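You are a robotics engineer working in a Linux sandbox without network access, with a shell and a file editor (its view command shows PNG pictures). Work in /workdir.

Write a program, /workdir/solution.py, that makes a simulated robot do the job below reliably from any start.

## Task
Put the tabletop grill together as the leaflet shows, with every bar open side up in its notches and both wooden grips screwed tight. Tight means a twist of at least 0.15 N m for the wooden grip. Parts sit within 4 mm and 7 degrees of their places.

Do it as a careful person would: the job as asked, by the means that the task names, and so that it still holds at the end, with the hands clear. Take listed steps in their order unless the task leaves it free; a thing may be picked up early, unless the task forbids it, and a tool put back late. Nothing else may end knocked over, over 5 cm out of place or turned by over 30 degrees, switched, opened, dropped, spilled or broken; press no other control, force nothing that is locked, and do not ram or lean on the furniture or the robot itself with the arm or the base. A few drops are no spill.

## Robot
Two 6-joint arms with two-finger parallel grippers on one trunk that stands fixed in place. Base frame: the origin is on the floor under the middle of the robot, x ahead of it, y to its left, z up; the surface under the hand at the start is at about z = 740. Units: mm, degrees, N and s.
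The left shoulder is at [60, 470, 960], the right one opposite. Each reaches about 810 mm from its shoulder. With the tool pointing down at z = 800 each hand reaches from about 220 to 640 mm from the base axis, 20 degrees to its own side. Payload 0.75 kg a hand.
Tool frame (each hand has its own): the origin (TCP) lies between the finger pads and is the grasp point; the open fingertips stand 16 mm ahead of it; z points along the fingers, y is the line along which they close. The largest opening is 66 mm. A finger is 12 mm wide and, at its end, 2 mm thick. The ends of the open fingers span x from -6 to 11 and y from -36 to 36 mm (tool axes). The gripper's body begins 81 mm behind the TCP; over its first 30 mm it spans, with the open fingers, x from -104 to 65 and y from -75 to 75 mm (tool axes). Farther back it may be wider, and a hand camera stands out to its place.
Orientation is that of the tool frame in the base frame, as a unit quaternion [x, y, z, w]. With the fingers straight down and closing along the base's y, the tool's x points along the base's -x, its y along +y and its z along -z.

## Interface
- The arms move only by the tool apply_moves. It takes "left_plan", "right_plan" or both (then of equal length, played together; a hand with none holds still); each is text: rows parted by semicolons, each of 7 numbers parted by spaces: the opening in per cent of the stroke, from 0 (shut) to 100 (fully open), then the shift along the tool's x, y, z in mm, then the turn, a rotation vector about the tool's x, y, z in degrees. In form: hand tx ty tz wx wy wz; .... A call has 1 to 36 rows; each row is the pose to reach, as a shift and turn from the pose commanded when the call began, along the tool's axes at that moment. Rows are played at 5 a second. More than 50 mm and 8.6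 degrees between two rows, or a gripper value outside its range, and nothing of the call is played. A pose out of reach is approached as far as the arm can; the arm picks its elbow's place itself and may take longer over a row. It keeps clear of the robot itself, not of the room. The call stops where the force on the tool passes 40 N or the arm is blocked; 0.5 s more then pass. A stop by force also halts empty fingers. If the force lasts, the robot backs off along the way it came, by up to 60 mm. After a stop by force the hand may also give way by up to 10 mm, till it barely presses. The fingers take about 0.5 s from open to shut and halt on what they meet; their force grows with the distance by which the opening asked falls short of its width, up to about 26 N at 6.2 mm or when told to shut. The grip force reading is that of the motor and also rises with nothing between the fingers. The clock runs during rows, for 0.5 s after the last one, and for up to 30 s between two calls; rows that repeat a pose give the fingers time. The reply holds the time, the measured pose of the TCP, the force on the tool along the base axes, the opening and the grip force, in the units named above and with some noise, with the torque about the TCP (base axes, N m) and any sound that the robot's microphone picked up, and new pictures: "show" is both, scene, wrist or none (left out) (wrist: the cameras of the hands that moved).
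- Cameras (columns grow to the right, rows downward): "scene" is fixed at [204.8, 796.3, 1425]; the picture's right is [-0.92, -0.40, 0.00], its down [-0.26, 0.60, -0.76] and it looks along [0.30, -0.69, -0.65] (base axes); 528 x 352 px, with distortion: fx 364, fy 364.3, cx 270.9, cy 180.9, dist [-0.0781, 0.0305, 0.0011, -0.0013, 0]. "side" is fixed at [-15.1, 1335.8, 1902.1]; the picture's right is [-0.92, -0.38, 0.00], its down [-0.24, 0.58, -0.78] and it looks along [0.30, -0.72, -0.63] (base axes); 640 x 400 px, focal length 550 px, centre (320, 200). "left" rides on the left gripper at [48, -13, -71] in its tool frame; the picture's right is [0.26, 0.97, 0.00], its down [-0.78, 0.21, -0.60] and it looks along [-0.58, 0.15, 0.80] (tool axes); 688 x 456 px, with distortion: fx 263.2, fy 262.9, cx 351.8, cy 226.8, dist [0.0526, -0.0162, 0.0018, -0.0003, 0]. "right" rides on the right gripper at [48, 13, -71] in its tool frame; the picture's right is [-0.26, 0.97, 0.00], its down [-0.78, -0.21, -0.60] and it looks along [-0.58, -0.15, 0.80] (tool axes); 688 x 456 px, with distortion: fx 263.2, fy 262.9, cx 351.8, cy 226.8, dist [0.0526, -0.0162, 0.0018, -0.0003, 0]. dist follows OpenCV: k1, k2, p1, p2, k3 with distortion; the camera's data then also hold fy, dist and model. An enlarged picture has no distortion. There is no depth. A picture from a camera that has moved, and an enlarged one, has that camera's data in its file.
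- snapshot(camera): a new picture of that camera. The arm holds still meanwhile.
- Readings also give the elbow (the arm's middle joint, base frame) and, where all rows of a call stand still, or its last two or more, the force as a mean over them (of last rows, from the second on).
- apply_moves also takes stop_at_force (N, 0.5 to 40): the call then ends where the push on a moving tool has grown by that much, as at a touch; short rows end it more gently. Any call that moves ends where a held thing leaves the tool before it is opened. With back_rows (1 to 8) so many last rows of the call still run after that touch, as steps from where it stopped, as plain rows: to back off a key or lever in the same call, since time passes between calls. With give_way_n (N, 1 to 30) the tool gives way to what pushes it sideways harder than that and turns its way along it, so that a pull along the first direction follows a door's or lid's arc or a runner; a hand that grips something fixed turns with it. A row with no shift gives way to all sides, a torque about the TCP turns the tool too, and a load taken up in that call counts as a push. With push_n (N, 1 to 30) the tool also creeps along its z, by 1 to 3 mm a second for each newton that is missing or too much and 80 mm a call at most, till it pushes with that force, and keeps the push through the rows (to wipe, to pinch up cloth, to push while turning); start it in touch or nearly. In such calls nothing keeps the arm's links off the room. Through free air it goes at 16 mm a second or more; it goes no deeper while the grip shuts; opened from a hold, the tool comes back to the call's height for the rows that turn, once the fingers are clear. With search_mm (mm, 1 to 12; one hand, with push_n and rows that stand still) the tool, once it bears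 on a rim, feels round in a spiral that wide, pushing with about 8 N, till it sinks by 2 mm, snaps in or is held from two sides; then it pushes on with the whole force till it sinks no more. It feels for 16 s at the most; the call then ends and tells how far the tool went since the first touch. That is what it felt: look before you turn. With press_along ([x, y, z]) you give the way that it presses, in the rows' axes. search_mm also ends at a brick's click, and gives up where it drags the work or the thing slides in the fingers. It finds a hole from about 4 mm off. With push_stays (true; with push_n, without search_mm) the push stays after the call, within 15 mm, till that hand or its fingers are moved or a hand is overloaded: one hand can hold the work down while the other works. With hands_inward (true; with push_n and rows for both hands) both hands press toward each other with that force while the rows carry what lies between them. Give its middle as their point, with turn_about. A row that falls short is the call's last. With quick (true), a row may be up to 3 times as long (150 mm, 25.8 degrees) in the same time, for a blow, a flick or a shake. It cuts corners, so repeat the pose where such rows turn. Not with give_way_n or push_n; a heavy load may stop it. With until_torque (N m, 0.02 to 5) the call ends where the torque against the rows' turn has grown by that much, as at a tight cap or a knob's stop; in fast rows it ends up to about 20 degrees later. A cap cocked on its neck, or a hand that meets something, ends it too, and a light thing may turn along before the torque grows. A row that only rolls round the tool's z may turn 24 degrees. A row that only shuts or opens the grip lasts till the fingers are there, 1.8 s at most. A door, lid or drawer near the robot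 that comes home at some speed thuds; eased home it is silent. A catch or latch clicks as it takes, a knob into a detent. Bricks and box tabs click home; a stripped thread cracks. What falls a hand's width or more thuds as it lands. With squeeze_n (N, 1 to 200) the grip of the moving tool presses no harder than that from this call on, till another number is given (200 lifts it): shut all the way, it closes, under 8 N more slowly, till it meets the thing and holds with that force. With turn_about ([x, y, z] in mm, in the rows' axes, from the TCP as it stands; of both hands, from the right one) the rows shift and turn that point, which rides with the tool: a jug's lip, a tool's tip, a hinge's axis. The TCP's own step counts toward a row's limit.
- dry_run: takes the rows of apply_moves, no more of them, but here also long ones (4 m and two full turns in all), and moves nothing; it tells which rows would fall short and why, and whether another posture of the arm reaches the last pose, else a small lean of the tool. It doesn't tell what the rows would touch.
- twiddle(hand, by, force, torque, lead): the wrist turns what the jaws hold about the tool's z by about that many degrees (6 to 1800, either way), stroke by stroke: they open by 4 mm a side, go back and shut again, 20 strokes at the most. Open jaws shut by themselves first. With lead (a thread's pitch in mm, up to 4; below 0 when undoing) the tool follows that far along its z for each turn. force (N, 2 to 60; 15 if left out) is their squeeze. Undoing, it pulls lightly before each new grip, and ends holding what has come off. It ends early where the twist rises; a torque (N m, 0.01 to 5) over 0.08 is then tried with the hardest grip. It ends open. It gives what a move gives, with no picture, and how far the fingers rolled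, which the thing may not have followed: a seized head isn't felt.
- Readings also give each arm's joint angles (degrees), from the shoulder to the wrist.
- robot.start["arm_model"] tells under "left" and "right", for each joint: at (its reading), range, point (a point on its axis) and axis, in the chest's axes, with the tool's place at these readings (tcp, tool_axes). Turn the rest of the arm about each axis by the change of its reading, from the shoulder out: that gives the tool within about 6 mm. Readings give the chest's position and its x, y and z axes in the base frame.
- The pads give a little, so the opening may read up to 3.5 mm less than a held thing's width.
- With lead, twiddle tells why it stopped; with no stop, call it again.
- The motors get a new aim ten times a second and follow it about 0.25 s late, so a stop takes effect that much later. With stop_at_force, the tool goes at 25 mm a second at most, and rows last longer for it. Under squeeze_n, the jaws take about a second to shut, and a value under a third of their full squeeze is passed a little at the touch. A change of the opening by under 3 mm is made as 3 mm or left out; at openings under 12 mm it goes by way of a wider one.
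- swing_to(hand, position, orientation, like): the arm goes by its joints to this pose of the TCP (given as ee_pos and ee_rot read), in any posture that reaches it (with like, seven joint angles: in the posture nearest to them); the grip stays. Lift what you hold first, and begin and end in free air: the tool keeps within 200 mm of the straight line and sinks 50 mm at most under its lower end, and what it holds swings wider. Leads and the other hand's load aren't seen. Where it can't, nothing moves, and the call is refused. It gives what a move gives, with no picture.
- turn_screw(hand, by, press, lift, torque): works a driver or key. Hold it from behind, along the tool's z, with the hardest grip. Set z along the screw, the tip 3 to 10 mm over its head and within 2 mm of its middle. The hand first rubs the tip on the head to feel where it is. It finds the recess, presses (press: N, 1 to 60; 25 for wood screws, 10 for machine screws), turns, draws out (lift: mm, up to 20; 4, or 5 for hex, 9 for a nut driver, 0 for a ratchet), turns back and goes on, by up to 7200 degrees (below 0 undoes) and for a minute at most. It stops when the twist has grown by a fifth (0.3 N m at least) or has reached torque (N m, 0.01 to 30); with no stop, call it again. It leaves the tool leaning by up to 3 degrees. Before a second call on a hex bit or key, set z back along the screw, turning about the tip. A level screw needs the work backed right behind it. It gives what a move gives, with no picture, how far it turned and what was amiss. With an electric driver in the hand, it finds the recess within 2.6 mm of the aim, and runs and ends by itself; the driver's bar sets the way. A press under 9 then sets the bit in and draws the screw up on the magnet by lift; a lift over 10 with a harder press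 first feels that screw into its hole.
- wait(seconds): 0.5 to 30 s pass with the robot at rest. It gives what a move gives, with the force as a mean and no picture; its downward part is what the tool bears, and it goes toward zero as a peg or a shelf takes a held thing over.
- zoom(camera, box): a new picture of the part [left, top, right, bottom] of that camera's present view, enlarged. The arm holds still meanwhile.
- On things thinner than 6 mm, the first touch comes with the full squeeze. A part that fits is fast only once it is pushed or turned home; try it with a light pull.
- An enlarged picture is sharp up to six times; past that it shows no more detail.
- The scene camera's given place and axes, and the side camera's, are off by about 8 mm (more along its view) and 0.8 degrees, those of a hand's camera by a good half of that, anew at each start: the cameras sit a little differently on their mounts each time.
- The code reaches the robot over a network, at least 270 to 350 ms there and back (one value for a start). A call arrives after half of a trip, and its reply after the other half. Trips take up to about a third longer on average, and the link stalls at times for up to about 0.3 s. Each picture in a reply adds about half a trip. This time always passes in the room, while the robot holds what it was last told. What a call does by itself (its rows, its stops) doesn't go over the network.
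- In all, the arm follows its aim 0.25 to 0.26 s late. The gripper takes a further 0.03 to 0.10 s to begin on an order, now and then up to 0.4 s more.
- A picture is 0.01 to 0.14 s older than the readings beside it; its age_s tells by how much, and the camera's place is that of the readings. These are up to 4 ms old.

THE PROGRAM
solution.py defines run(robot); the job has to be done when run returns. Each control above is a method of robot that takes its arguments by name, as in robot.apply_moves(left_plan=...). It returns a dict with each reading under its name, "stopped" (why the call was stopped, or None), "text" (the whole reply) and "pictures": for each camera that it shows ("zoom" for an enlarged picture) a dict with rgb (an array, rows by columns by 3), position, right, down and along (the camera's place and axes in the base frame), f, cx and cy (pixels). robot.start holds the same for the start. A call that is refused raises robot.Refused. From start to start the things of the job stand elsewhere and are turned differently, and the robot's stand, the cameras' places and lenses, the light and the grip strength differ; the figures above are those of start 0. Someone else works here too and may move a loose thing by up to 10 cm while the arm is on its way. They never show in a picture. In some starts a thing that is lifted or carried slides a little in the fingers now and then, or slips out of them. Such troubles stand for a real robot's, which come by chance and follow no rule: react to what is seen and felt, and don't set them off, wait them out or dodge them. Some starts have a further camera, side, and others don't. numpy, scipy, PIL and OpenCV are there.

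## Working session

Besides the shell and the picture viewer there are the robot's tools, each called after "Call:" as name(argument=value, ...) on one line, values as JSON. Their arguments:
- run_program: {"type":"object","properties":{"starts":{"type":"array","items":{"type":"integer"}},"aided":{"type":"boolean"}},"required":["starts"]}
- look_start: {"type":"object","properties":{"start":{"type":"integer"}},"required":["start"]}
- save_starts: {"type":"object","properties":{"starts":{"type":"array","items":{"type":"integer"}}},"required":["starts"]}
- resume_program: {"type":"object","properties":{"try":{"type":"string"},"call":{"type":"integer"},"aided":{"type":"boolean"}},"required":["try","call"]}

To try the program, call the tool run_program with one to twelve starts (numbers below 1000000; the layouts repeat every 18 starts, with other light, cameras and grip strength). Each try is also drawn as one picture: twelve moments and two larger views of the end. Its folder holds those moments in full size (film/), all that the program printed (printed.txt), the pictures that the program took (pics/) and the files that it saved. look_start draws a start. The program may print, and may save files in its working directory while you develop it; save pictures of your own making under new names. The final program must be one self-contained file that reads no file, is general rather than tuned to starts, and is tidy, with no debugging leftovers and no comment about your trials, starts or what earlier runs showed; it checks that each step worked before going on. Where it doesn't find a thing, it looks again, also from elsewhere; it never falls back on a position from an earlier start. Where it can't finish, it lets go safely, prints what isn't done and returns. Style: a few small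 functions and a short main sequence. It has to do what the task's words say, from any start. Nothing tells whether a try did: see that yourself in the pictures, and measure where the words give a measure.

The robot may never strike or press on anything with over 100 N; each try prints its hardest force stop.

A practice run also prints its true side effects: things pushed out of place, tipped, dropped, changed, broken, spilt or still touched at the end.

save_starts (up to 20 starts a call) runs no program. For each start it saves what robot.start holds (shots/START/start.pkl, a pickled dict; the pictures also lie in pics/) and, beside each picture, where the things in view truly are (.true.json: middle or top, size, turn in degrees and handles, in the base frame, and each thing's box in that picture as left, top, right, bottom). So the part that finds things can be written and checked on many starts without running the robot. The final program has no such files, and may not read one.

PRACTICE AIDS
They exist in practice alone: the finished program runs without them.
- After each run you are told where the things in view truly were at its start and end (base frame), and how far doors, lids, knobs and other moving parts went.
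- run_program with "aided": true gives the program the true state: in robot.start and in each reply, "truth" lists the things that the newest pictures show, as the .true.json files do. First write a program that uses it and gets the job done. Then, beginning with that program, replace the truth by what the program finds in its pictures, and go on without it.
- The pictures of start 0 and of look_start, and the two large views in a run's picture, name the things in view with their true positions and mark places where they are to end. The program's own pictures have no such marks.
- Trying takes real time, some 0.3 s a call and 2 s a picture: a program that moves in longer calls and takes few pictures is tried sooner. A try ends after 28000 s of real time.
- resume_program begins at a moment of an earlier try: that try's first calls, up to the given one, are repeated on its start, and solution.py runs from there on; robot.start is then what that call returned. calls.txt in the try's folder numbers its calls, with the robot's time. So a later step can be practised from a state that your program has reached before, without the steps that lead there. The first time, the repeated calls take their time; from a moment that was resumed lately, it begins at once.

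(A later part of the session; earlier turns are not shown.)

```bash
cd /workdir; cat src/i_plan.py src/j_skills.py
```

```text
# ---------------------------------------------------------------- planning grasps

RELAY_COST = 9
Step = collections.namedtuple("Step", "cost arm grasp target")


def as_grasped(kind, pose):
    """The pose that grasps go by: a round part's spin is free, and the fingers roll a bar up from its side."""
    lean = np.degrees(np.arctan2(pose[2, 1], pose[2, 2]))
    if kind.spins is ALL_ROUND and pose[2, 2] < 0.95:
        return pose @ turn("z", np.degrees(np.arctan2(pose[2, 1], pose[2, 0])))
    if kind is GRILL_BAR and 46 < abs(lean) < 110:
        wall = shift(0, 7.35 * np.sign(lean), 13.5)
        return pose @ wall @ turn("x", 46 * np.sign(lean) - lean) @ inv(wall)
    return pose


def tool_costs(arm, tools, opening, relief):
    """How awkward each tool pose is; infinite where it is out of reach or the hand has no room."""
    costs = np.full(tools.shape[:-2], np.inf)
    able = tools[..., 2, 2] < -0.6
    room = np.minimum(joint_room(arm.joints(tools[able])), joint_room(arm.joints(shift(z=30) @ tools[able])) + 3)
    costs[able] = np.where(room > 0, 8 / (abs(room) + 2) + 6 * (1 + tools[able][:, 2, 2]) + 6 * tools[able][:, 2, 1] ** 2, np.inf)
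    places = np.argwhere(costs < np.inf)
    for some in np.array_split(places, 1 + len(places) // 500):
        hands = carry(tools[tuple(some.T)], hand_points(opening))
        costs[tuple(some.T)] += np.where(relief.room(hands, 1) < 1.5, np.inf, (relief.room(hands, 3) < 1.5) * 2.0 + (relief.room(hands, 8) < 3))
    return costs


def best_tools(arm, kind, poses, grasp, relief):
    """For each pose of a part, the least awkward tool pose for a grasp, and its cost."""
    tools = poses[:, None] @ kind.spins @ grasp.tool
    costs = tool_costs(arm, tools, grasp.opening, relief)
    costs += abs(arm.joints(tools)[..., 5]) / 300
    return tools[np.arange(len(poses)), costs.argmin(1)], costs.min(1)


def level_places(world, kind, relief):
    """Places with a flat and free floor for a part, most of them midway between the arms."""
    count, outline = 4000, ConvexHull(world.table).equations
    x, y, yaw = RANDOM.uniform(230, 650, count), RANDOM.normal(0, 220, count), RANDOM.uniform(0, 360, count)
    stances = kind.stances[RANDOM.integers(2, size=count) * (kind.spins is ALL_ROUND) * (RANDOM.random(count) < 0.4)]
    poses = lowered(relief, kind.shape, shift(x, y) @ turn("z", yaw) @ stances)
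    points = carry(poses, kind.shape.skin[::1 + len(kind.shape.skin) // 60])
    points[..., 2] = points[..., 2].min(1, keepdims=True)
    free = lies_flat(relief, kind.shape, poses) & (relief.room(points, 10) > -1) & (points[:, 0, 2] < TABLE + 55)
    on_table = (points[..., :2] @ outline[:, :2].T + outline[:, 2]).max((1, 2)) < -10
    return list(poses[free & (on_table | world.box.bears(poses))][:220])


def relay_places(world, kind, relief):
    """Where a part can be set down to be taken anew."""
    if kind is GRILL_BAR or kind is NOTCHED_BEARER:
        return np.reshape(free_seats(world, kind), (-1, 4, 4))
    x, yaw = grid(np.arange(-60, 61, 30), (70, 90, 110))
    bridges = list(world.box.pose @ shift(x, 17.5, 95) @ turn("z", yaw)) if kind is GREASE_GUTTER else []
    return np.reshape(level_places(world, kind, relief) + bridges, (-1, 4, 4))


def route(world, thing, goal, ahead=False):
    """The first step of the cheapest way to bring a part to its goal, with up to three relays.
    A part that is made ready ahead of its turn has to wait beside the firebox."""
    kind, relief = thing.kind, obstacles(world, thing)
    ways = [(arm, grasp) for arm in world.arms for grasp in kind.grasps]
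    if thing.holder:
        ways.append((thing.holder, thing.grasp._replace(tool=inv(thing.pose))))

    def costs_at(poses):
        return np.array([best_tools(arm, kind, poses, grasp, relief)[1] for arm, grasp in ways])

    own = np.array([grasp.cost for _, grasp in ways])
    last_leg = costs_at(goal[None])[:, 0]
    if kind is WOODEN_GRIP:
        last_leg += [0 if grasp.tool[2, 2] < -0.99 else np.inf for _, grasp in ways]
    if thing.holder:
        begin = np.r_[np.full(len(ways) - 1, np.inf), 0]
    else:
        begin = costs_at(as_grasped(kind, thing.pose)[None])[:, 0] + own
    direct = last_leg + (np.inf if ahead and (thing.holder or world.box.bears(thing.pose)) else 0)
    onward, targets = direct, np.array([goal] * len(ways))
    places = relay_places(world, kind, relief) if (begin + direct).min() > RELAY_COST + 3 else []
    if len(places):
        at_places = costs_at(places)
        rest = (at_places + (own + last_leg)[:, None]).min(0) + np.where(ahead & world.box.bears(places), np.inf, 0)
        for _ in range(3):
            by_relay = at_places + rest + RELAY_COST
            rest = np.minimum(rest, (at_places + (own + by_relay.min(1))[:, None]).min(0))
        onward = np.minimum(direct, by_relay.min(1))
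        targets[onward < direct] = places[by_relay.argmin(1)][onward < direct]
    best = (begin + onward).argmin()
    return Step((begin + onward)[best], *ways[best], targets[best])


# ---------------------------------------------------------------- picking and placing

HOVER = shift(z=-75)
FINGERTIPS = block((-25, 25), (-15, 15), [16])
SPIRAL = np.concatenate([circle(0, 0, 0, radius, count)[1:, :2] for radius, count in ((0, 1), (1.5, 6), (3, 9))])


def recheck(world, thing, view):
    """Makes sure of a thing in a view. Where it has moved much, it is found again and the plan is void."""
    before = thing.pose
    if thing not in observe(world, view):
        relocate(world, thing, [(before, ANYHOW if thing.kind.grasps else LEVEL)], [view])
        if not is_at(thing, before, 6):
            raise Trouble(f"the {thing.kind.name} has moved")


def grasp_depth(thing, tool):
    """How far the fingertips reach down past the thing's top."""
    own = carry(inv(tool) @ thing.pose, thing.shape.skin)
    return 16 - own[norm(own[:, :2], axis=1) < 25, 2].min()


def close_on(world, thing, arm, grasp):
    """Looks at a thing from just above, goes down round it and shuts the fingers; returns the tool's goal."""
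    def aim():
        tools, costs = best_tools(arm, thing.kind, as_grasped(thing.kind, thing.pose)[None], grasp, obstacles(world, thing))
        if costs[0] == np.inf:
            raise Trouble("no room for the grasp")
        return tools[0]

    arm.opening = OPEN
    world.loosen(thing, (0.3, 0.3, 1, 1.5, 1.5, 0.3) if thing.kind.grasps else SLACK)
    for _ in range(4):
        travel(world, arm, arm.joints(aim() @ HOVER))
        recheck(world, thing, take_picture(world, arm))
        tool = aim()
        gap = step_of(inv(arm.tool()) @ tool @ HOVER)
        if norm(gap[:3]) < 8 and norm(gap[3:]) < 15:
            break
    arm.opening, depth = grasp.opening, grasp_depth(thing, tool) + 4
    follow(world, arm, line(arm, arm.tool(), tool @ shift(z=-depth), 12))
    settle(world, arm, tool @ shift(z=-depth), FINGERTIPS, 1.2)
    for left in (0.6 * depth, 0.25 * depth, 0):
        nudge(world, arm, tool @ shift(z=-left), FINGERTIPS)
    settle(world, arm, tool, FINGERTIPS, 1.2)
    shut(world, arm, thing, grasp)
    return tool


def shut(world, arm, thing, grasp):
    set_opening(world, arm, 0, squeeze_n=15 if thing.kind is GREASE_CUP else 200)
    if not -4 < arm.width - grasp.width < 2.5 or arm.width < 0.3 * grasp.width:
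        missed = arm.width
        let_go(world, arm, grasp.opening)
        world.loosen(thing, ANYHOW if thing.kind.grasps else LEVEL)
        raise Trouble(f"the fingers shut to {missed} mm on the {thing.kind.name}")


def pick(world, thing, arm, grasp):
    tool = close_on(world, thing, arm, grasp)
    centred = frame(step_of(inv(arm.tool()) @ tool) * (0, 1, 0, 1, 0, 1)) @ inv(grasp.tool)
    thing.holder, thing.grasp, thing.tight, arm.held = arm, grasp, False, thing
    world.put(thing, centred, (0.7, 1, 0.7, 1, 0.4, 1))


def release(world, arm, opening):
    thing, arm.held = arm.held, None
    if thing:
        pose, thing.holder = thing.where(), None
        world.put(thing, pose, (2, 2, 1.5, 2, 2, 2))
    set_opening(world, arm, opening)


def let_go(world, arm, opening):
    """Opens the fingers and draws them back."""
    release(world, arm, opening)
    start = arm.tool()
    follow(world, arm, line(arm, start, start @ shift(z=-30), 6))
    arm.opening = OPEN
    follow(world, arm, line(arm, arm.tool(), start @ HOVER, 15))


def outline(thing):
    """Points on a part and round it."""
    points = carry(thing.where(), thing.shape.skin[::1 + len(thing.shape.skin) // 40])
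    return points, np.concatenate([points + d for d in block((-30, 30), (-30, 30), [-15])])


def watch(world, thing):
    """Measures how a part sits in the fingers, by the hand's own camera and by the other's."""
    arm, other = thing.holder, world.other(thing.holder)
    world.loosen(thing, (0.3, 4, 0.3, 3, 0.1, 3))
    observe(world, take_picture(world, arm))
    points, around = outline(thing)
    unlike = [unit(thing.where()[:3, 0] * sign) for sign in (1, -1)] if thing.kind.spins is BOTH_WAYS else []
    for _ in range(2):
        q = viewpoint(world, other, points, (220, 480), (25, 60), unlike, thing)
        if q is None:
            break
        travel(world, other, q)
        view = take_picture(world, other, around)
        if thing in observe(world, view):
            return
        unlike.append(sight(view, points.mean(0)))


def insert(world, thing, place, slack):
    """Lowers a held part until it bears; where it is then over slack too high, feels round for the way in."""
    arm, tool, offsets, excess = thing.holder, place @ inv(thing.pose), list(SPIRAL), 0
    span = max(25, 0.7 * thing.shape.high[0])
    marks = carry(thing.pose, block((-span, span), (-25, 25), [0]))

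    def height():
        return (thing.where() - place)[2, 3]

    settle(world, arm, shift(z=height()) @ tool, marks, 0.8)
    while height() > -8:
        before, down = height(), 4.5 * (excess < 6)
        if not down and (before < slack or len(offsets) == 1):
            break
        offsets = offsets[not down:]
        nudge(world, arm, shift(*offsets[0], before - down) @ tool, marks)
        excess = max(0, excess + down - (before - height()))
    return height() < slack


def lower(world, thing, target, slack):
    """Carries a held part to a target, checks on it there and lets it down. True if it went all the way."""
    arm, kind, relief = thing.holder, thing.kind, obstacles(world)
    tools, _ = best_tools(arm, kind, target[None], thing.grasp._replace(tool=inv(thing.pose)), relief)
    place = inv(world.box.pose) @ tools[0] @ thing.pose
    travel(world, arm, arm.joints(shift(z=8 - relief.room(carry(target, kind.shape.skin), 5)) @ tools[0]))
    watch(world, thing)
    return insert(world, thing, world.box.pose @ place, slack)


def leave(world, thing, arm, target):
    """Lets go of a part and sees where it has come to rest."""
    let_go(world, arm, thing.grasp.opening)
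    views = [take_picture(world, arm), take_picture(world, world.other(arm), outline(thing)[1])]
    relocate(world, thing, [(target, SEATED), (thing.pose, ANYHOW)], views)


def roll(world, arm, angle, rate, **options):
    """Turns the last joint alone; clockwise seen from above is positive."""
    end = np.r_[arm.aim[:5], angle * arm.side]
    return command(world, arm, np.linspace(arm.aim, end, int(abs(end - arm.aim)[5] / rate) + 2)[1:], **options)


def resists(world, arm):
    """Whether what the fingers hold stays so tight under further turning that they slip on it."""
    torques = []
    for _ in range(4):
        roll(world, arm, arm.aim[5] * arm.side + 4, 5)
        torques.append(arm.torque[2])
    return np.mean(torques[1:]) > 0.18


def screw_tight(world, thing, arm, seat):
    """Turns a grip that stands on its stud, stroke by stroke, until it is tight."""
    for _ in range(10):
        thing.tight = bool(roll(world, arm, 148, 15, until_torque=0.12)) and resists(world, arm)
        if thing.tight:
            return
        release(world, arm, 34)
        roll(world, arm, -160, 22)
        upright = seat @ shift(z=55) @ turn("y", 180)
        settle(world, arm, upright @ turn("z", heading(inv(upright) @ arm.tool())), FINGERTIPS, 1.8)
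        shut(world, arm, thing, thing.grasp)
```

```bash
cd /workdir; cat src/k_drag.py src/l_job.py src/z_main.py; cat dev/hooks.py; cat dev/mk.sh dev/lg.sh dev/sub.py
```

```text
# ---------------------------------------------------------------- drawing the firebox within reach

WALL_SPOTS = np.concatenate([shift(block((-75, 0, 75), (-70.5, 70.5), [0])[:, 0], block((-75, 0, 75), (-53, 88), [0])[:, 1], 83),
                             shift(*block((-120.5, 120.5), (-12.5, 47.5), [83]).T) @ turn("z", 90)])
FOOTPRINT = np.concatenate([block(np.linspace(-190, 190, 21), (-102.5, 102.5), [0]), block((-190, 190), np.arange(-82, 83, 20.5), [0])])
GYRATION = 130


def remoteness(points):
    """The distances of points from the left and the right shoulder, seen from above."""
    return np.array([norm((points - shoulder(side))[..., :2], axis=-1) for side in (-1, 1)])


def stretches(world, kind, poses):
    """How far the arm on the parts' side, and the other one, must stretch to each seat; a hand may lean along a long part."""
    slide = 0 if kind.spins is ALL_ROUND else 105
    distances = remoteness(carry(poses[..., None, :, :] @ kind.seats, block((-slide, slide), [0], [0]))).min(-1)
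    return distances[::-1] if np.median([thing.last[1] for thing in world.things if thing.kind is kind]) < 0 else distances


def shortfall(world, poses, reach=570):
    """How far the seats lie out of reach at each pose of the firebox. Bearers and bars change hands in a seat only."""
    total = 0
    for kind in LEAFLET_ORDER:
        excess = np.maximum(0, stretches(world, kind, poses) - reach)
        total += excess.min(0).max(-1) * (2 if kind is WOODEN_GRIP else 0.5)
        if kind is NOTCHED_BEARER or kind is GRILL_BAR:
            total += excess.max(0).min(-1)
    return total


def drag_map(world):
    """A function that tells of poses of the firebox how crowded it is there, and how far out of reach."""
    start = world.box.pose
    taken = obstacles(world, world.box, *world.riders(world.box)).maps[0] > TABLE
    taken[:, :int(max(172, world.table[:, 0].min() - 110))] = True
    gaps = ndimage.distance_transform_edt(~taken) - ndimage.distance_transform_edt(taken)
    low, step = np.array([-100, start[0, 3] - 250, start[1, 3] - 200]), np.array([4, 10, 10])
    spots = shift(*grid(low[1] + 10 * np.arange(32), low[2] + 10 * np.arange(41)), TABLE).reshape(32, 41, 4, 4)
    maps = np.zeros((2, 51, 32, 41))
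    for k in range(51):
        poses = spots @ turn("z", heading(start) + low[0] + 4 * k)
        cells = Relief.cells(carry(poses, FOOTPRINT))
        maps[:, k] = (np.maximum(0, 22 - gaps[cells[..., 1], cells[..., 0]].min(-1)) / 5) ** 2, shortfall(world, poses, 555)

    def look_up(poses):
        places = np.column_stack([heading(poses @ inv(start)), poses[:, :2, 3]])
        return [ndimage.map_coordinates(m, ((places - low) / step).T, order=1, cval=1e4) for m in maps]

    return look_up


def trailed(poses, points, pulls):
    """The poses of the firebox after a point of it is drawn by a short pull; it trails like a cart."""
    levers = points - poses[:, :3, 3]
    angles = np.cross(levers, pulls)[:, 2] / (GYRATION ** 2 + (levers[:, :2] ** 2).sum(1)) / DEG
    return shift(*(points + pulls).T) @ turn("z", angles) @ shift(*-points.T) @ poses


def plan_drag(world):
    """A beam search over runs of straight pulls at the walls; returns the first pull's spot and end pose."""
    look_up, pulls = drag_map(world), circle(0, 0, 0, 12, 16)[1:]
    poses, costs, firsts = world.box.pose[None], np.zeros(1), None
    best = (3 * look_up(poses)[1][0], None, None)
    for _ in range(5):
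        run, spot, pull = grid(np.arange(len(poses)), np.arange(len(WALL_SPOTS)), np.arange(len(pulls)))
        pose, cost, ends = poses[run], costs[run] + 25, []
        points = (pose @ WALL_SPOTS[spot])[:, :3, 3]
        for k in range(7):
            pose = trailed(pose, points + k * pulls[pull], pulls[pull])
            crowding, lacking = look_up(pose)
            cost = cost + 2 + crowding + np.maximum(0, remoteness(points + k * pulls[pull]).min(0) - 575) ** 2 / 50
            ends.append((pose, cost, cost + 3 * lacking + 2 * crowding, run, spot))
        pose, cost, total, run, spot = (np.concatenate(column) for column in zip(*ends[1:]))
        order = np.argsort(total)[:8000]
        cells = np.column_stack([heading(pose[order]) / 6, pose[order, :2, 3] / 22]).round()
        keep = order[np.sort(np.unique(cells, axis=0, return_index=True)[1])[:120]]
        poses, costs = pose[keep], cost[keep]
        firsts = [firsts[run[k]] if firsts else (WALL_SPOTS[spot[k]], pose[k]) for k in keep]
        best = min(best, (total[keep[0]], *firsts[0]), key=lambda plan: plan[0])
    return best[1:]


def drag(world, spot, target):
    """Pinches the firebox's wall at a spot and draws it toward a pose."""
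    box, relief = world.box, obstacles(world, world.box)
    grasps = [grasp._replace(tool=spot @ spin @ grasp.tool) for grasp in pinches([0], [0], 0, 18, 3) for spin in BOTH_WAYS]
    arm, grasp = min(itertools.product(world.arms, grasps), key=lambda way: way[1].cost + best_tools(
        way[0], BOX, np.array([box.pose, target]), way[1], relief)[1].clip(0, (np.inf, 30)).sum())
    close_on(world, box, arm, grasp)
    try:
        follow(world, arm, line(arm, arm.tool(), target @ grasp.tool, 6))
        settle(world, arm, target @ grasp.tool, FINGERTIPS, 5)
    finally:
        tip = shift(*(arm.tool() @ shift(4, 0, 16))[:2, 3])
        guesses = [tip @ turn("z", angle) @ shift(*-(target @ spot)[:2, 3]) @ target for angle in (0, -5, 5, -10, 10)]
        let_go(world, arm, grasp.opening)
        relocate(world, box, [(guess, LEVEL) for guess in guesses], look_over(world, arm, (*target[:2, 3], 170), [], enlarge=False))


def draw_near(world):
    """Slides the firebox over the table until the hands can reach all its seats."""
    for _ in range(10):
        spot, target = plan_drag(world) if shortfall(world, world.box.pose) else (None, None)
        if spot is None:
            return
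        with attempt(world):
            drag(world, spot, target)


# ---------------------------------------------------------------- the job

@contextlib.contextmanager
def attempt(world):
    """After a step that fails, empty hands are drawn back, so that another try can begin."""
    try:
        yield
    except Trouble as trouble:
        print("Trying again:", trouble)
        for arm in world.arms:
            if not arm.held and arm.opening < OPEN:
                with contextlib.suppress(Trouble):
                    let_go(world, arm, min(OPEN, max(arm.opening, arm.width + 8)))
        if world.box.pose is None:
            raise


def occupant(world, kind, seat, within=2.8):
    return next((thing for thing in world.known() if thing.kind is kind and is_at(thing, world.box.pose @ seat, within)), None)


def is_done(world, kind, seat):
    thing = occupant(world, kind, seat, 3.5 if kind is WOODEN_GRIP else 2.8)
    return bool(thing) and (thing.tight or kind is not WOODEN_GRIP)


def next_step(world, kind, seat, spoken_for, ahead=False):
    """The part to move next for a seat, and how. One in a hand or astray in the grill goes first."""
    things = [thing for thing in world.things if thing.kind is kind and thing not in spoken_for and not thing.tight]
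    find(world, things)
    held, seated = [thing for thing in things if thing.holder], [occupant(world, kind, other) for other in kind.seats]
    options = []
    for thing in held or [thing for thing in things if thing.pose is not None]:
        step = route(world, thing, world.box.pose @ seat, ahead)
        options.append((step.cost + (5 if thing in seated else -20 * (thing in world.riders(world.box))), thing, step))
    cost, thing, step = min(options, key=lambda option: option[0], default=(np.inf, None, None))
    if cost == np.inf:
        raise Trouble(f"no {kind.name} can be brought to its place")
    return thing, step


def move_part(world, thing, step, seat, ahead=False):
    """Takes a part one step on its way, to a relay or to the seat."""
    if not thing.holder:
        pick(world, thing, step.arm, step.grasp)
        step = route(world, thing, world.box.pose @ seat, ahead)
    target = inv(world.box.pose) @ step.target
    on_stud = thing.kind is WOODEN_GRIP and np.allclose(target, seat)
    if lower(world, thing, step.target, 9 if on_stud else 6 if thing.kind.spins is ALL_ROUND and not np.allclose(target, seat) else 2) and on_stud:
        screw_tight(world, thing, step.arm, world.box.pose @ seat)
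    leave(world, thing, step.arm, world.box.pose @ target)


def make_ready(world, kind):
    """Passes parts to the hand that is to fit them, while the empty firebox can still serve for that."""
    ready = []
    for _ in range(6 * len(kind.seats)):
        with attempt(world):
            if len(ready) < len(kind.seats):
                seat = kind.seats[len(ready)]
                thing, step = next_step(world, kind, seat, ready, ahead=True)
                if np.allclose(step.target, world.box.pose @ seat):
                    ready.append(thing)
                else:
                    move_part(world, thing, step, seat, ahead=True)


def install(world, kind):
    """Fills a kind's seats, the farthest first, until each part is seen to sit in its place."""
    seats = kind.seats[np.argsort(-stretches(world, kind, world.box.pose)[0])]
    for _ in range(3 * len(seats) + 5):
        filled = list(itertools.takewhile(lambda seat: is_done(world, kind, seat), seats))
        if len(filled) == len(seats):
            return
        with attempt(world):
            seat = seats[len(filled)]
            move_part(world, *next_step(world, kind, seat, [occupant(world, kind, other) for other in filled]), seat)
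    raise Trouble(f"a {kind.name} could not be fitted")


def run(robot):
    arms = [Arm(name, robot.start) for name in ("left", "right")]
    kinds = [BOX, PARTS_BOARD, BAR_RACK] + [kind for kind in LEAFLET_ORDER for _ in kind.seats]
    world = World(robot, arms, [Thing(kind) for kind in kinds])
    try:
        survey(world)
        draw_near(world)
        for kind in (WOODEN_GRIP, GREASE_CUP):
            make_ready(world, kind)
        for kind in LEAFLET_ORDER:
            install(world, kind)
    except Trouble as trouble:
        print("Stopped:", trouble)
    for arm in arms:
        travel(world, arm, HOME)


# ======== development hooks
import pickle, time, traceback, os
np.set_printoptions(precision=2, suppress=True, linewidth=200)
LOG = open("log.txt", "w"); MOVES = []; DRAGS = []; STATE = {"n": 0, "t": 0, "pic": 0, "world": None, "cpu": time.process_time()}
def log(*a):
    print(f"[{STATE['n']:4d} {STATE['t']:5.0f}]", *a, file=LOG, flush=True)
def nm(t): return t.kind.name.split()[-1] + str(STATE["world"].things.index(t))
def rel(t):
    w = STATE["world"]
    if t.pose is None: return "lost"
    P = t.where(); c = carry(P, t.shape.middle[None])[0]
    s = f"c={c.round(1)} yaw={heading(P):.1f} tilt={np.degrees(np.arccos(min(1, P[2, 2]))):.1f}"
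    if len(t.kind.seats) and w.box.pose is not None:
        st = step_of(inv(w.box.pose @ t.kind.seats[:, None] @ t.kind.spins).reshape(-1, 4, 4) @ P); k = (norm(st[:, 3:], axis=1) + norm(st[:, :3], axis=1) * .1).argmin()
        if norm(st[k, 3:]) < 60: s += f" seat{k // len(t.kind.spins)} {st[k]}"
    return s
class Spy:
    def __init__(self, robot): self.robot = robot; self.start = robot.start; self.Refused = robot.Refused
    def __getattr__(self, name):
        f = getattr(self.robot, name)
        def call(**k):
            r = f(**k); STATE["n"] += 1; STATE["t"] = r.get("time", STATE["t"]); STATE["last"] = r
            if r.get("stopped"): log("STOPPED", name, r["stopped"])
            extra = [l for l in r["text"].splitlines() if l.strip() and not l.startswith(("time", "left_", "right_", "chest", "left joints", "right joints"))]
            if extra and name not in ("snapshot", "zoom"): log("  text", name, extra)
            if "truth" in r and r["truth"]: STATE["truth"] = r["truth"]
            return r
        return call
def wrap(name, before=None, after=None):
    f = globals()[name]
    def g(*a, **k):
        c = before(*a, **k) if before else None
        r = f(*a, **k)
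        if after: after(r, c, *a, **k)
        return r
    globals()[name] = g
def draw(world, view, tag):
    pic = view.picture; im = np.ascontiguousarray((255 * (pic.rgb / 255.) ** (1 / 1.4)).astype(np.uint8))
    for t in world.known():
        M = world.relative(view, t)[0]
        for u in pic.project(carry(M, t.shape.points[visible(pic, t.shape, M, world.screens(view, t))])):
            cv2.circle(im, tuple(int(v) for v in np.round(u * 16)), 10, (0, 255, 255) if t.kind.grasps else (0, 255, 0), -1, cv2.LINE_AA, 4)
    cv2.putText(im, f"{view_id(view)} {view.arm.name} {tag}", (4, im.shape[0] - 8), 0, .6, (255, 255, 0), 2)
    cv2.imwrite(f"v{view_id(view):04d}.jpg", im[..., ::-1], [cv2.IMWRITE_JPEG_QUALITY, 88])
def view_id(view): return view.picture.__dict__.setdefault("n", STATE["n"])
wrap("take_picture", after=lambda r, c, *a, **k: view_id(r))
_fit = World.fit; FITS = {}
def fit_(self, view, thing, spread):
    f = _fit(self, view, thing, spread)
    if f: FITS[thing] = (f, step_of(inv(self.relative(view, thing)[0] @ shift(*thing.shape.middle)) @ f.pose @ shift(*thing.shape.middle)))
    return f
World.fit = fit_
def observed(r, c, world, view, *a):
    log("  see", view_id(view), view.arm.name, f"f{view.picture.focal[0]:.0f}", " ".join(f"{nm(t)}{'' if t in r else '!'}:{f.count}/{f.quality:.2f}/{norm(g[3:]):.1f}" for t, (f, g) in FITS.items() if f.count > 25))
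    for t in world.known():
        if t.holder: log("    held", nm(t), step_of(t.pose @ t.grasp.tool), rel(t), "sd", np.sqrt(world.doubt[t.slot, t.slot].diagonal()))
    draw(world, view, "")
wrap("observe", lambda *a: FITS.clear(), observed)
wrap("hunt", after=lambda r, c, w, t, trials, views: (len(trials) and log("  hunt", nm(t), len(trials), rel(t)), r and t.kind.grasps and draw(w, views[-1], "hunt")))
def nudged(r, c, w, arm, tool, marks):
    e = carry(arm.tool(), marks) - carry(tool, marks); d = arm.tool()[:3, 3] - c
    log("    nudge", arm.name, "moved", d, "err", e.mean(0), f"max {norm(e[:, :2], axis=1).max():.1f} elbow {arm.q[2]:.0f} F", STATE["last"][arm.name + "_ft_force"])
wrap("nudge", lambda w, arm, *a: arm.tool()[:3, 3], nudged)
wrap("insert", lambda w, t, *a: log("insert", nm(t), rel(t)), lambda r, c, w, t, place, *a: log("inserted", r, nm(t), step_of(inv(place) @ t.where())))
def followed(r, c, w, arm, path, **k):
    MOVES.append((arm.name, c[0], np.array(path), arm.sense.copy(), arm.aim.copy(), arm.q.copy(), bool(arm.held), k.get("onward", False)))
    if k.get("onward"): return
    e = step_of(inv(arm.tool(path[-1])) @ arm.tool()); log("    move", arm.name, len(path), "err", arm.tool(path[-1])[:3, :3] @ e[3:], f"{norm(e[:3]):.2f}", "dq", arm.q - path[-1], "F", STATE["last"][arm.name + "_ft_force"], "w", arm.width)
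wrap("follow", lambda w, arm, path, **k: (arm.q.copy(), arm.sense.copy(), arm.aim.copy()), followed)
wrap("route", after=lambda r, c, w, t, goal, *a: log("route", nm(t), f"{r.cost:.1f}", r.arm.name, step_of(turn("y", 180) @ r.grasp.tool @ shift(4, 0, 16)).round(0), "goal" if np.allclose(r.target, goal) else ("relay", r.target[:3, 3].round(), r.target[2, 2].round(1))))
wrap("pick", lambda w, t, *a: log("pick", nm(t), rel(t)), lambda r, c, w, t, arm, *a: log("picked w", arm.width, step_of(t.pose @ t.grasp.tool)))
wrap("lower", lambda w, t, *a: log("lower", nm(t)))
wrap("leave", after=lambda r, c, w, t, *a: log("PUT", nm(t), rel(t)))
wrap("relocate", after=lambda r, c, w, t, *a: log("relocated", nm(t), rel(t)))
wrap("find", lambda w, ts: [log("FIND", nm(t), t.last) for t in ts if t.pose is None])
wrap("drag", lambda w, spot, target: (log("DRAG", spot[:2, 3], w.box.pose[:2, 3], heading(w.box.pose).round(1), "to", target[:2, 3], heading(target).round(1)), w.box.pose)[1],
     lambda r, c, w, spot, target: (DRAGS.append((spot, c, target, w.box.pose)), log("DRAGGED", w.box.pose[:2, 3], heading(w.box.pose).round(1), "short", shortfall(w, w.box.pose))))
def rolled(r, c, w, arm, angle, *a, **k):
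    seat = min(w.box.pose @ WOODEN_GRIP.seats, key=lambda s: norm((s - arm.tool())[:3, 3])); T = inv(seat) @ arm.tool()
    log("  roll", arm.name, f"{c:.0f}->{arm.q[5] * arm.side:.0f} tcp", T[:3, 3], "w", arm.width, "T", arm.torque[2], "F", STATE["last"][arm.name + "_ft_force"])
wrap("roll", lambda w, arm, *a, **k: arm.q[5] * arm.side, rolled)
wrap("screw_tight", after=lambda r, c, w, t, *a: log("SCREWED", t.tight))
wrap("let_go", lambda w, arm, *a: arm.held and log("let_go", rel(arm.held)))
wrap("survey", lambda w: STATE.update(world=w), lambda r, c, w: ([log("FOUND", nm(t), rel(t)) for t in w.things], [log(a.name, a.errors) for a in w.arms]))
_trouble = Trouble.__init__
def trouble_(self, *a): _trouble(self, *a); log("TROUBLE", *a)
Trouble.__init__ = trouble_
_run = run
def run(robot):
    try: _run(Spy(robot))
    except Exception: log(traceback.format_exc()); raise
    finally:
        pickle.dump(MOVES, open("moves.pkl", "wb")); pickle.dump(DRAGS, open("drags.pkl", "wb")); w = STATE["world"]
        for t in w.things: log("END", nm(t), rel(t))
        for a in w.arms: log(a.name, "trim", *a.trim)
        log("cpu", time.process_time() - STATE["cpu"])
#!/bin/bash
# mk.sh [extra files]: solution.py = sources + extras
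cd /workdir; cat src/[a-z]_*.py "$@" > solution.py; python3 -c "
import ast;ast.parse(open('/workdir/solution.py').read())"; python3 -m pyflakes solution.py 2>/dev/null | head; wc -l solution.py
#!/bin/bash
# lg.sh run_start from to [width]: log lines of calls from..to
awk -v a=$2 -v b=$3 '{n=substr($0,2,4)+0} n>=a && n<=b' /workdir/runs/$1/log.txt | cut -c1-${4:-170}
def sub(p, *pairs):
    p='/workdir/'+(p if '/' in p else 'src/'+p); s=open(p).read()
    for a,b in pairs:
        assert s.count(a)==1,(p,a,s.count(a)); s=s.replace(a,b)
    open(p,'w').write(s)
def redef(p, name, text):
    """replaces the top-level function name by text"""
    import re
    p='/workdir/src/'+p; s=open(p).read()
    m=re.search(r'^def '+name+r'\(.*?(?=^\S|\Z)',s,re.S|re.M); assert m,name
    open(p,'w').write(s[:m.start()]+(text.strip('\n')+'\n\n\n' if text else '')+s[m.end():])
```

```bash
cd /workdir; cat dev/common.py dev/rp.py dev/t28.py; nproc; free -g
```

```text
import pickle,glob,json,sys,time,os
def load_src(names): exec(compile(''.join(open(glob.glob(f'/workdir/src/{n}_*.py')[0]).read() for n in names),'src','exec'),globals())
def dsurvey(s):
    f=glob.glob(f'/workdir/runs/*_start{s}/survey.pkl')[0]; L=pickle.load(open(f,'rb'))
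    for e in L: e[1]['rgb']=cv2.imdecode(e[1]['rgb'],1)
    return L
def truths(s):
    seen={}
    for f in glob.glob(f'/workdir/shots/{s%18}/pics/*.true.json'):
        for t in json.load(open(f))['things']: seen[(t['name'],tuple(t['centre']))]=t
    return [seen[k] for k in sorted(seen)]
def campose(p):
    T=shift(*p['position']); T[:3,:3]=Rotation.from_matrix(np.column_stack([p['right'],p['down'],p['along']])).as_matrix(); return T
def overlay(pic,items,gain=1.5,text=''):
    im=np.ascontiguousarray((255*(pic.rgb/255.)**(1/gain)).astype(np.uint8))
    for k,(sh,M,scr) in enumerate(items):
        for u in pic.project(carry(M,sh.points[visible(pic,sh,M,scr)])): cv2.circle(im,tuple(np.round(u*16).astype(int)),12,[(0,255,0),(0,255,255),(255,0,255)][k%3],-1,cv2.LINE_AA,4)
    cv2.putText(im,text,(4,im.shape[0]-8),0,.6,(255,255,0),2)
    return im
def montage(ims,cols=2,sc=1,path='/workdir/pics/m.png'):
    ims=[cv2.resize(i,None,fx=sc,fy=sc,interpolation=cv2.INTER_AREA if sc<1 else cv2.INTER_CUBIC) for i in ims]
    H=max(i.shape[0] for i in ims);W=max(i.shape[1] for i in ims); m=np.zeros((H*((len(ims)+cols-1)//cols),W*cols,3),np.uint8)
    for k,i in enumerate(ims): m[k//cols*H:,k%cols*W:][:i.shape[0],:i.shape[1]]=i
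    cv2.imwrite(path,m[...,::-1])
STARTS=[0,1,2,3,4,5,6,7,8,9,10,13,14,15,16,17]
os.system('rm -f /workdir/pics/m.png')
# offline replay of the pictures of a run, with poses from its log
import re
def parse(run):
    d=f'/workdir/runs/{run}/'; s=int(run.split('start')[1])
    calls=[int(l.split()[0]) for l in open(d+'calls.txt') if l.split()[-1] in('snapshot','zoom')]
    files=[f for f in sorted(glob.glob(d+'pics/*.json'),key=lambda f:int(f.split('/')[-1].split('_')[0])) if not f.split('/')[-1].startswith('000') and 'true' not in f]
    assert len(calls)==len(files),(len(calls),len(files))
    L=open(d+'log.txt').read().splitlines()
    who={int(m[1]):m[2] for l in L for m in [re.search(r'see (\d+) (\w+)',l)] if m}
    start=pickle.load(open(f'/workdir/shots/{s}/start.pkl','rb'))
    arms=[Arm(n,start) for n in('left','right')]
    kinds=[BOX,PARTS_BOARD,BAR_RACK]+[k for k in LEAFLET_ORDER for _ in k.seats]
    w=World(None,arms,[Thing(k) for k in kinds]); w.board.shape=BOARD; w.rack.shape=RACK
    def view(n):
        f=files[calls.index(n)]; data=json.load(open(f)); data['rgb']=cv2.imread(f[:-4]+'png')[...,::-1].copy()
        a=arms[(who.get(n) or f.split('_')[-1][:-5])=='right']
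        v=View(Picture(data),a,inverse(a.side,shift(*-a.bias)@a.given_tool(data)),66); v.picture.n=n; return v
    def state(n):
        for a in arms:
            a.q=HOME.copy(); a.errors=np.array(next(m[1] for l in L for m in [re.search(r'\] '+a.name+r' \[(.*)\]',l)] if m).split(),float)
            w.doubt[a.slot,a.slot]=a.first_doubt()*0.03
        for t in w.things: t.pose=None
        for l in L:
            m=re.match(r'\[\s*(\d+)\s+\d+\] (FOUND|relocated|PUT|pick) [a-z]+(\d+) c=\[(.*?)\] yaw=(\S+) tilt=(\S+)',l)
            if m and (int(m[1])<n or m[2]=='FOUND'):
                t=w.things[int(m[3])]
                if float(m[6])<10 and m[2]!='pick':
                    w.put(t,shift(*map(float,m[4].split()))@turn('z',float(m[5]))@shift(*-t.shape.middle),(.02,.02,.5,2,2,.05) if not t.kind.grasps else SEATED)
                else: t.pose=None
        w.table=np.concatenate([carry(b.pose,b.shape.corners)[:,:2] for b in w.things[:3]]); w.barriers=leaflet_room(w.box)
        return w
    return calls,view,state
# offline: the whole plan with ideal moves
exec(open('t27.py').read().split("if __name__=='__main__':\n    ims")[0]); load_src('l')
O=[]; SPOTS=[]
def move_part(w,t,st,seat,ahead=False):
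    t.pose=st.target; goal=np.allclose(st.target,w.box.pose@seat); t.tight=goal and t.kind is WOODEN_GRIP
    O.append(f"{st.cost:.0f}{st.arm.name[0]}"+('' if goal else '*'))
    if not goal: SPOTS.append(st.target[:3,3])
import builtins
def print(*a,**k): O.append('!')
ims=[]
for s in map(int,sys.argv[2:]):
    w=trueworld(s); t0=time.time(); P,o=simdrag(w); O[:]=[f'drags {len(P)} short {shortfall(w,w.box.pose):.0f}']; SPOTS.clear()
    for kind in (WOODEN_GRIP,GREASE_CUP): O.append('|'); make_ready(w,kind)
    for kind in LEAFLET_ORDER:
        O.append('|'+kind.name.split()[-1])
        try: install(w,kind)
        except Trouble: O.append('FAIL')
    builtins.print(s,' '.join(O),round(time.time()-t0),flush=True)
    im=top(s,[(w.box.pose,(255,0,0))]); ims.append(im)
    for p in SPOTS: cv2.circle(im,(int((620-p[1])*.42),int((860-p[0])*.42)),5,(200,0,200),2)
montage(ims,3,.75,f'/workdir/pics/{sys.argv[1]}.png')
2
               total        used        free      shared  buff/cache   available
Mem:               3           0           3           0           0           3
Swap:              0           0           0
```

```bash
cd /workdir; grep -l "left the tool" runs/*/log.txt; grep -h "left the tool" runs/*/log.txt | cut -c1-220; ls runs; dev/lg.sh 017_start11 92 135 200
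```

```text
runs/017_start11/log.txt
[ 103   223] STOPPED apply_moves stopped in row 10 (right hand): the held thing left the tool; the commanded pose is now the measured one
[ 103   223]   text apply_moves ['stopped in row 10 (right hand): the held thing left the tool; the commanded pose is now the measured one']
[ 129   258] STOPPED apply_moves stopped in row 2 (right hand): the held thing left the tool; the commanded pose is now the measured one
[ 129   258]   text apply_moves ['stopped in row 2 (right hand): the held thing left the tool; the commanded pose is now the measured one']
002_start0
003_start0
004_start0
005_start12
006_start0
007_start11
008_start11
008_start12
009_start11
010_start0
010_start1
010_start2
010_start3
010_start4
010_start5
010_start6
010_start7
010_start8
011_start10
011_start13
011_start14
011_start15
011_start16
011_start17
011_start9
012_start15
012_start16
012_start9
013_start11
014_start11
015_start11
015_start29
016_start1
016_start11
016_start9
017_start1
017_start11
017_start9
018_start19
018_start21
018_start27
018_start30
018_start34
018_start36
[  92   200] shut roll -154.6 tcp [-0.93  0.68 59.58] w 26.8 T [-0.32, 0.16, 0.02] F [3.2, 2.1, 2.6] g 8.7
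[  93   206] turned 1402 roll 154.4 tcp [-0.9  -0.03 59.05] w 26.8 T [-0.2, 0.27, 0.03] F [3.2, 2.1, 0.7] g 8.5
[  94   207] open roll 154.5 tcp [-0.79 -0.22 59.25] w 34.8 T [0.22, -0.14, -0.06] F [-4.6, -5.1, -2.4] g 0.1
[  97   212]   see 97 left f898 firebox0:179/0.84/0.1 board1:106/0.96/0.1
[  97   212] height c=[ 396.  -140.5  785.6] yaw=-105.1 tilt=2.0 seat1 [-0.12 -1.97  0.43  1.27 -0.03  3.55]
[  98   214]     nudge right moved [-1.79 -1.12 -3.99] err [-0.99  0.48 -1.08] max 1.3 elbow 88 F [5.0, 4.8, 0.4]
[  99   215]     nudge right moved [ 0.75 -2.05  0.61] err [-0.29 -1.65 -0.47] max 1.7 elbow 88 F [-5.9, -4.2, -2.7]
[ 100   216]     nudge right moved [0.59 2.57 1.35] err [0.43 0.94 0.88] max 1.1 elbow 88 F [-3.9, -3.5, -1.8]
[ 101   218]     nudge right moved [ 0.17  0.81 -0.31] err [0.62 1.81 0.57] max 2.0 elbow 88 F [6.0, 5.7, -0.3]
[ 101   218] centred roll -155.0 tcp [-1.94  0.59 58.12] w 34.8 T [-0.19, 0.12, 0.03] F [6.0, 5.7, -0.3] g 0.0
[ 102   219] shut roll -155.2 tcp [-0.94  1.49 58.11] w 26.8 T [0.1, -0.22, 0.05] F [-3.1, -5.4, 0.2] g 8.7
[ 103   223] STOPPED apply_moves stopped in row 10 (right hand): the held thing left the tool; the commanded pose is now the measured one
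[ 103   223]   text apply_moves ['stopped in row 10 (right hand): the held thing left the tool; the commanded pose is now the measured one']
[ 103   223] turned 1537 roll -20.0 tcp [ 9.26  2.28 58.22] w 3.0 T [0.12, -0.17, -0.03] F [-2.3, -2.7, -0.1] g 0.2
[ 105   224]   see 105 left f895 firebox0!:172/0.13/0.1 board1:97/0.96/0.1 bearer6:68/0.94/0.2
[ 105   224] height c=[ 396.  -140.5  785.6] yaw=-105.1 tilt=2.0 seat1 [-0.12 -1.97  0.43  1.27 -0.06  3.55]
[ 108   228]     nudge right moved [-2.79  8.56 -2.7 ] err [0.63 0.61 1.36] max 1.4 elbow 89 F [8.4, 8.5, -2.7]
[ 109   230]     nudge right moved [-0.41  0.25 -1.18] err [0.28 0.85 0.18] max 1.1 elbow 89 F [0.0, -1.8, 0.4]
[ 110   231]     nudge right moved [-0.66 -2.09  0.26] err [-0.54 -1.29  0.44] max 1.4 elbow 89 F [0.8, 0.3, 0.3]
[ 111   232]     nudge right moved [ 0.81  1.32 -0.21] err [0.48 0.   0.23] max 0.6 elbow 89 F [2.5, 1.0, 0.4]
[ 112   233] shut roll -0.4 tcp [ 0.72  1.95 55.14] w 23.2 T [-0.08, 0.24, 0.01] F [3.0, 1.2, 0.2] g 9.1
[ 113   234] step roll 0.3 tcp [ 0.83  1.86 55.14] w 23.0 T [-0.05, -0.01, 0.12] F [2.7, 0.8, 0.2] g 8.8
[ 114   236] step roll 1.7 tcp [ 0.83  1.56 55.14] w 22.8 T [0.11, -0.12, 0.13] F [1.5, 0.7, -0.3] g 9.1
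[ 115   237] step roll 4.1 tcp [ 0.65  0.76 55.33] w 22.5 T [0.22, -0.07, -0.02] F [-3.0, -4.1, 0.6] g 9.7
[ 116   238] step roll 4.8 tcp [ 0.66  0.56 55.33] w 22.2 T [0.17, -0.13, 0.17] F [-1.6, -3.1, 0.0] g 9.2
[ 117   240] step roll 6.2 tcp [ 0.66  0.26 55.33] w 22.0 T [0.16, -0.14, 0.17] F [-2.6, -3.1, -0.5] g 8.6
[ 118   241] step roll 7.7 tcp [ 0.77 -0.02 55.23] w 21.8 T [0.11, -0.2, 0.17] F [-6.3, -6.0, 0.3] g 8.0
[ 119   242] step roll 9.5 tcp [ 0.69 -0.43 55.32] w 21.2 T [0.06, -0.2, 0.11] F [-6.2, -5.6, 0.5] g 8.9
[ 120   243] step roll 11.2 tcp [ 0.91 -0.81 55.42] w 20.8 T [-0.18, 0.31, 0.1] F [1.2, 1.3, 1.1] g 9.7
[ 121   244] step roll 12.5 tcp [ 0.83 -1.32 55.4 ] w 20.5 T [0.05, -0.18, 0.16] F [-5.6, -4.6, 0.2] g 8.7
[ 122   246] step roll 13.9 tcp [ 0.42 -1.42 55.51] w 20.0 T [-0.23, 0.22, 0.13] F [-1.7, -1.7, -0.2] g 9.5
[ 123   248] step roll 15.1 tcp [ 0.32 -1.53 55.51] w 19.8 T [-0.18, 0.17, 0.18] F [-2.0, -2.1, -0.2] g 9.0
[ 124   249] step roll 16.8 tcp [ 0.12 -1.73 55.51] w 19.2 T [-0.06, 0.02, 0.16] F [-3.0, -1.7, -0.4] g 8.3
[ 125   250] step roll 22.2 tcp [-0.56 -2.94 55.59] w 17.5 T [-0.16, 0.11, 0.1] F [-2.5, -1.6, 0.8] g 10.3
[ 126   252] step roll 27.6 tcp [-1.16 -3.36 55.68] w 15.5 T [0.14, 0.04, -0.01] F [-7.1, -5.5, -0.3] g 9.0
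[ 127   254] step roll 32.5 tcp [-2.24 -4.08 56.37] w 12.0 T [-0.06, 0.28, -0.02] F [-6.4, -3.5, -0.1] g 9.4
[ 128   256] step roll 37.5 tcp [-3.23 -4.62 56.55] w 8.8 T [-0.19, 0.28, -0.02] F [-2.1, 2.2, 1.2] g 10.3
[ 129   258] STOPPED apply_moves stopped in row 2 (right hand): the held thing left the tool; the commanded pose is now the measured one
[ 129   258]   text apply_moves ['stopped in row 2 (right hand): the held thing left the tool; the commanded pose is now the measured one']
[ 129   258] step roll 42.7 tcp [-3.94 -5.7  57.28] w 0.0 T [0.2, -0.12, -0.1] F [-0.3, -1.1, 3.1] g 19.8
[ 130   260] step roll 47.3 tcp [-4.6  -6.43 57.34] w 0.0 T [0.05, -0.09, 0.02] F [-1.5, -2.0, -0.2] g 19.7
[ 131   261] step roll 52.2 tcp [-4.21 -6.3  57.37] w 0.0 T [0.19, -0.13, -0.05] F [-4.9, -4.2, -0.4] g 19.8
[ 132   262] step roll 57.3 tcp [-4.93 -6.42 57.37] w 0.0 T [-0.14, 0.18, -0.04] F [2.6, 2.4, 2.2] g 19.7
[ 133   264] step roll 62.4 tcp [-4.51 -6.7  57.37] w 0.0 T [0.2, -0.12, 0.0] F [-4.9, -3.4, -0.9] g 20.2
[ 134   265] step roll 67.3 tcp [-5.01 -6.82 57.46] w 0.0 T [-0.14, 0.21, 0.01] F [2.2, 3.1, 2.9] g 19.7
[ 135   266] step roll 72.2 tcp [-4.71 -6.71 57.37] w 0.0 T [0.13, -0.07, -0.02] F [-3.1, -1.8, 0.1] g 19.4
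```

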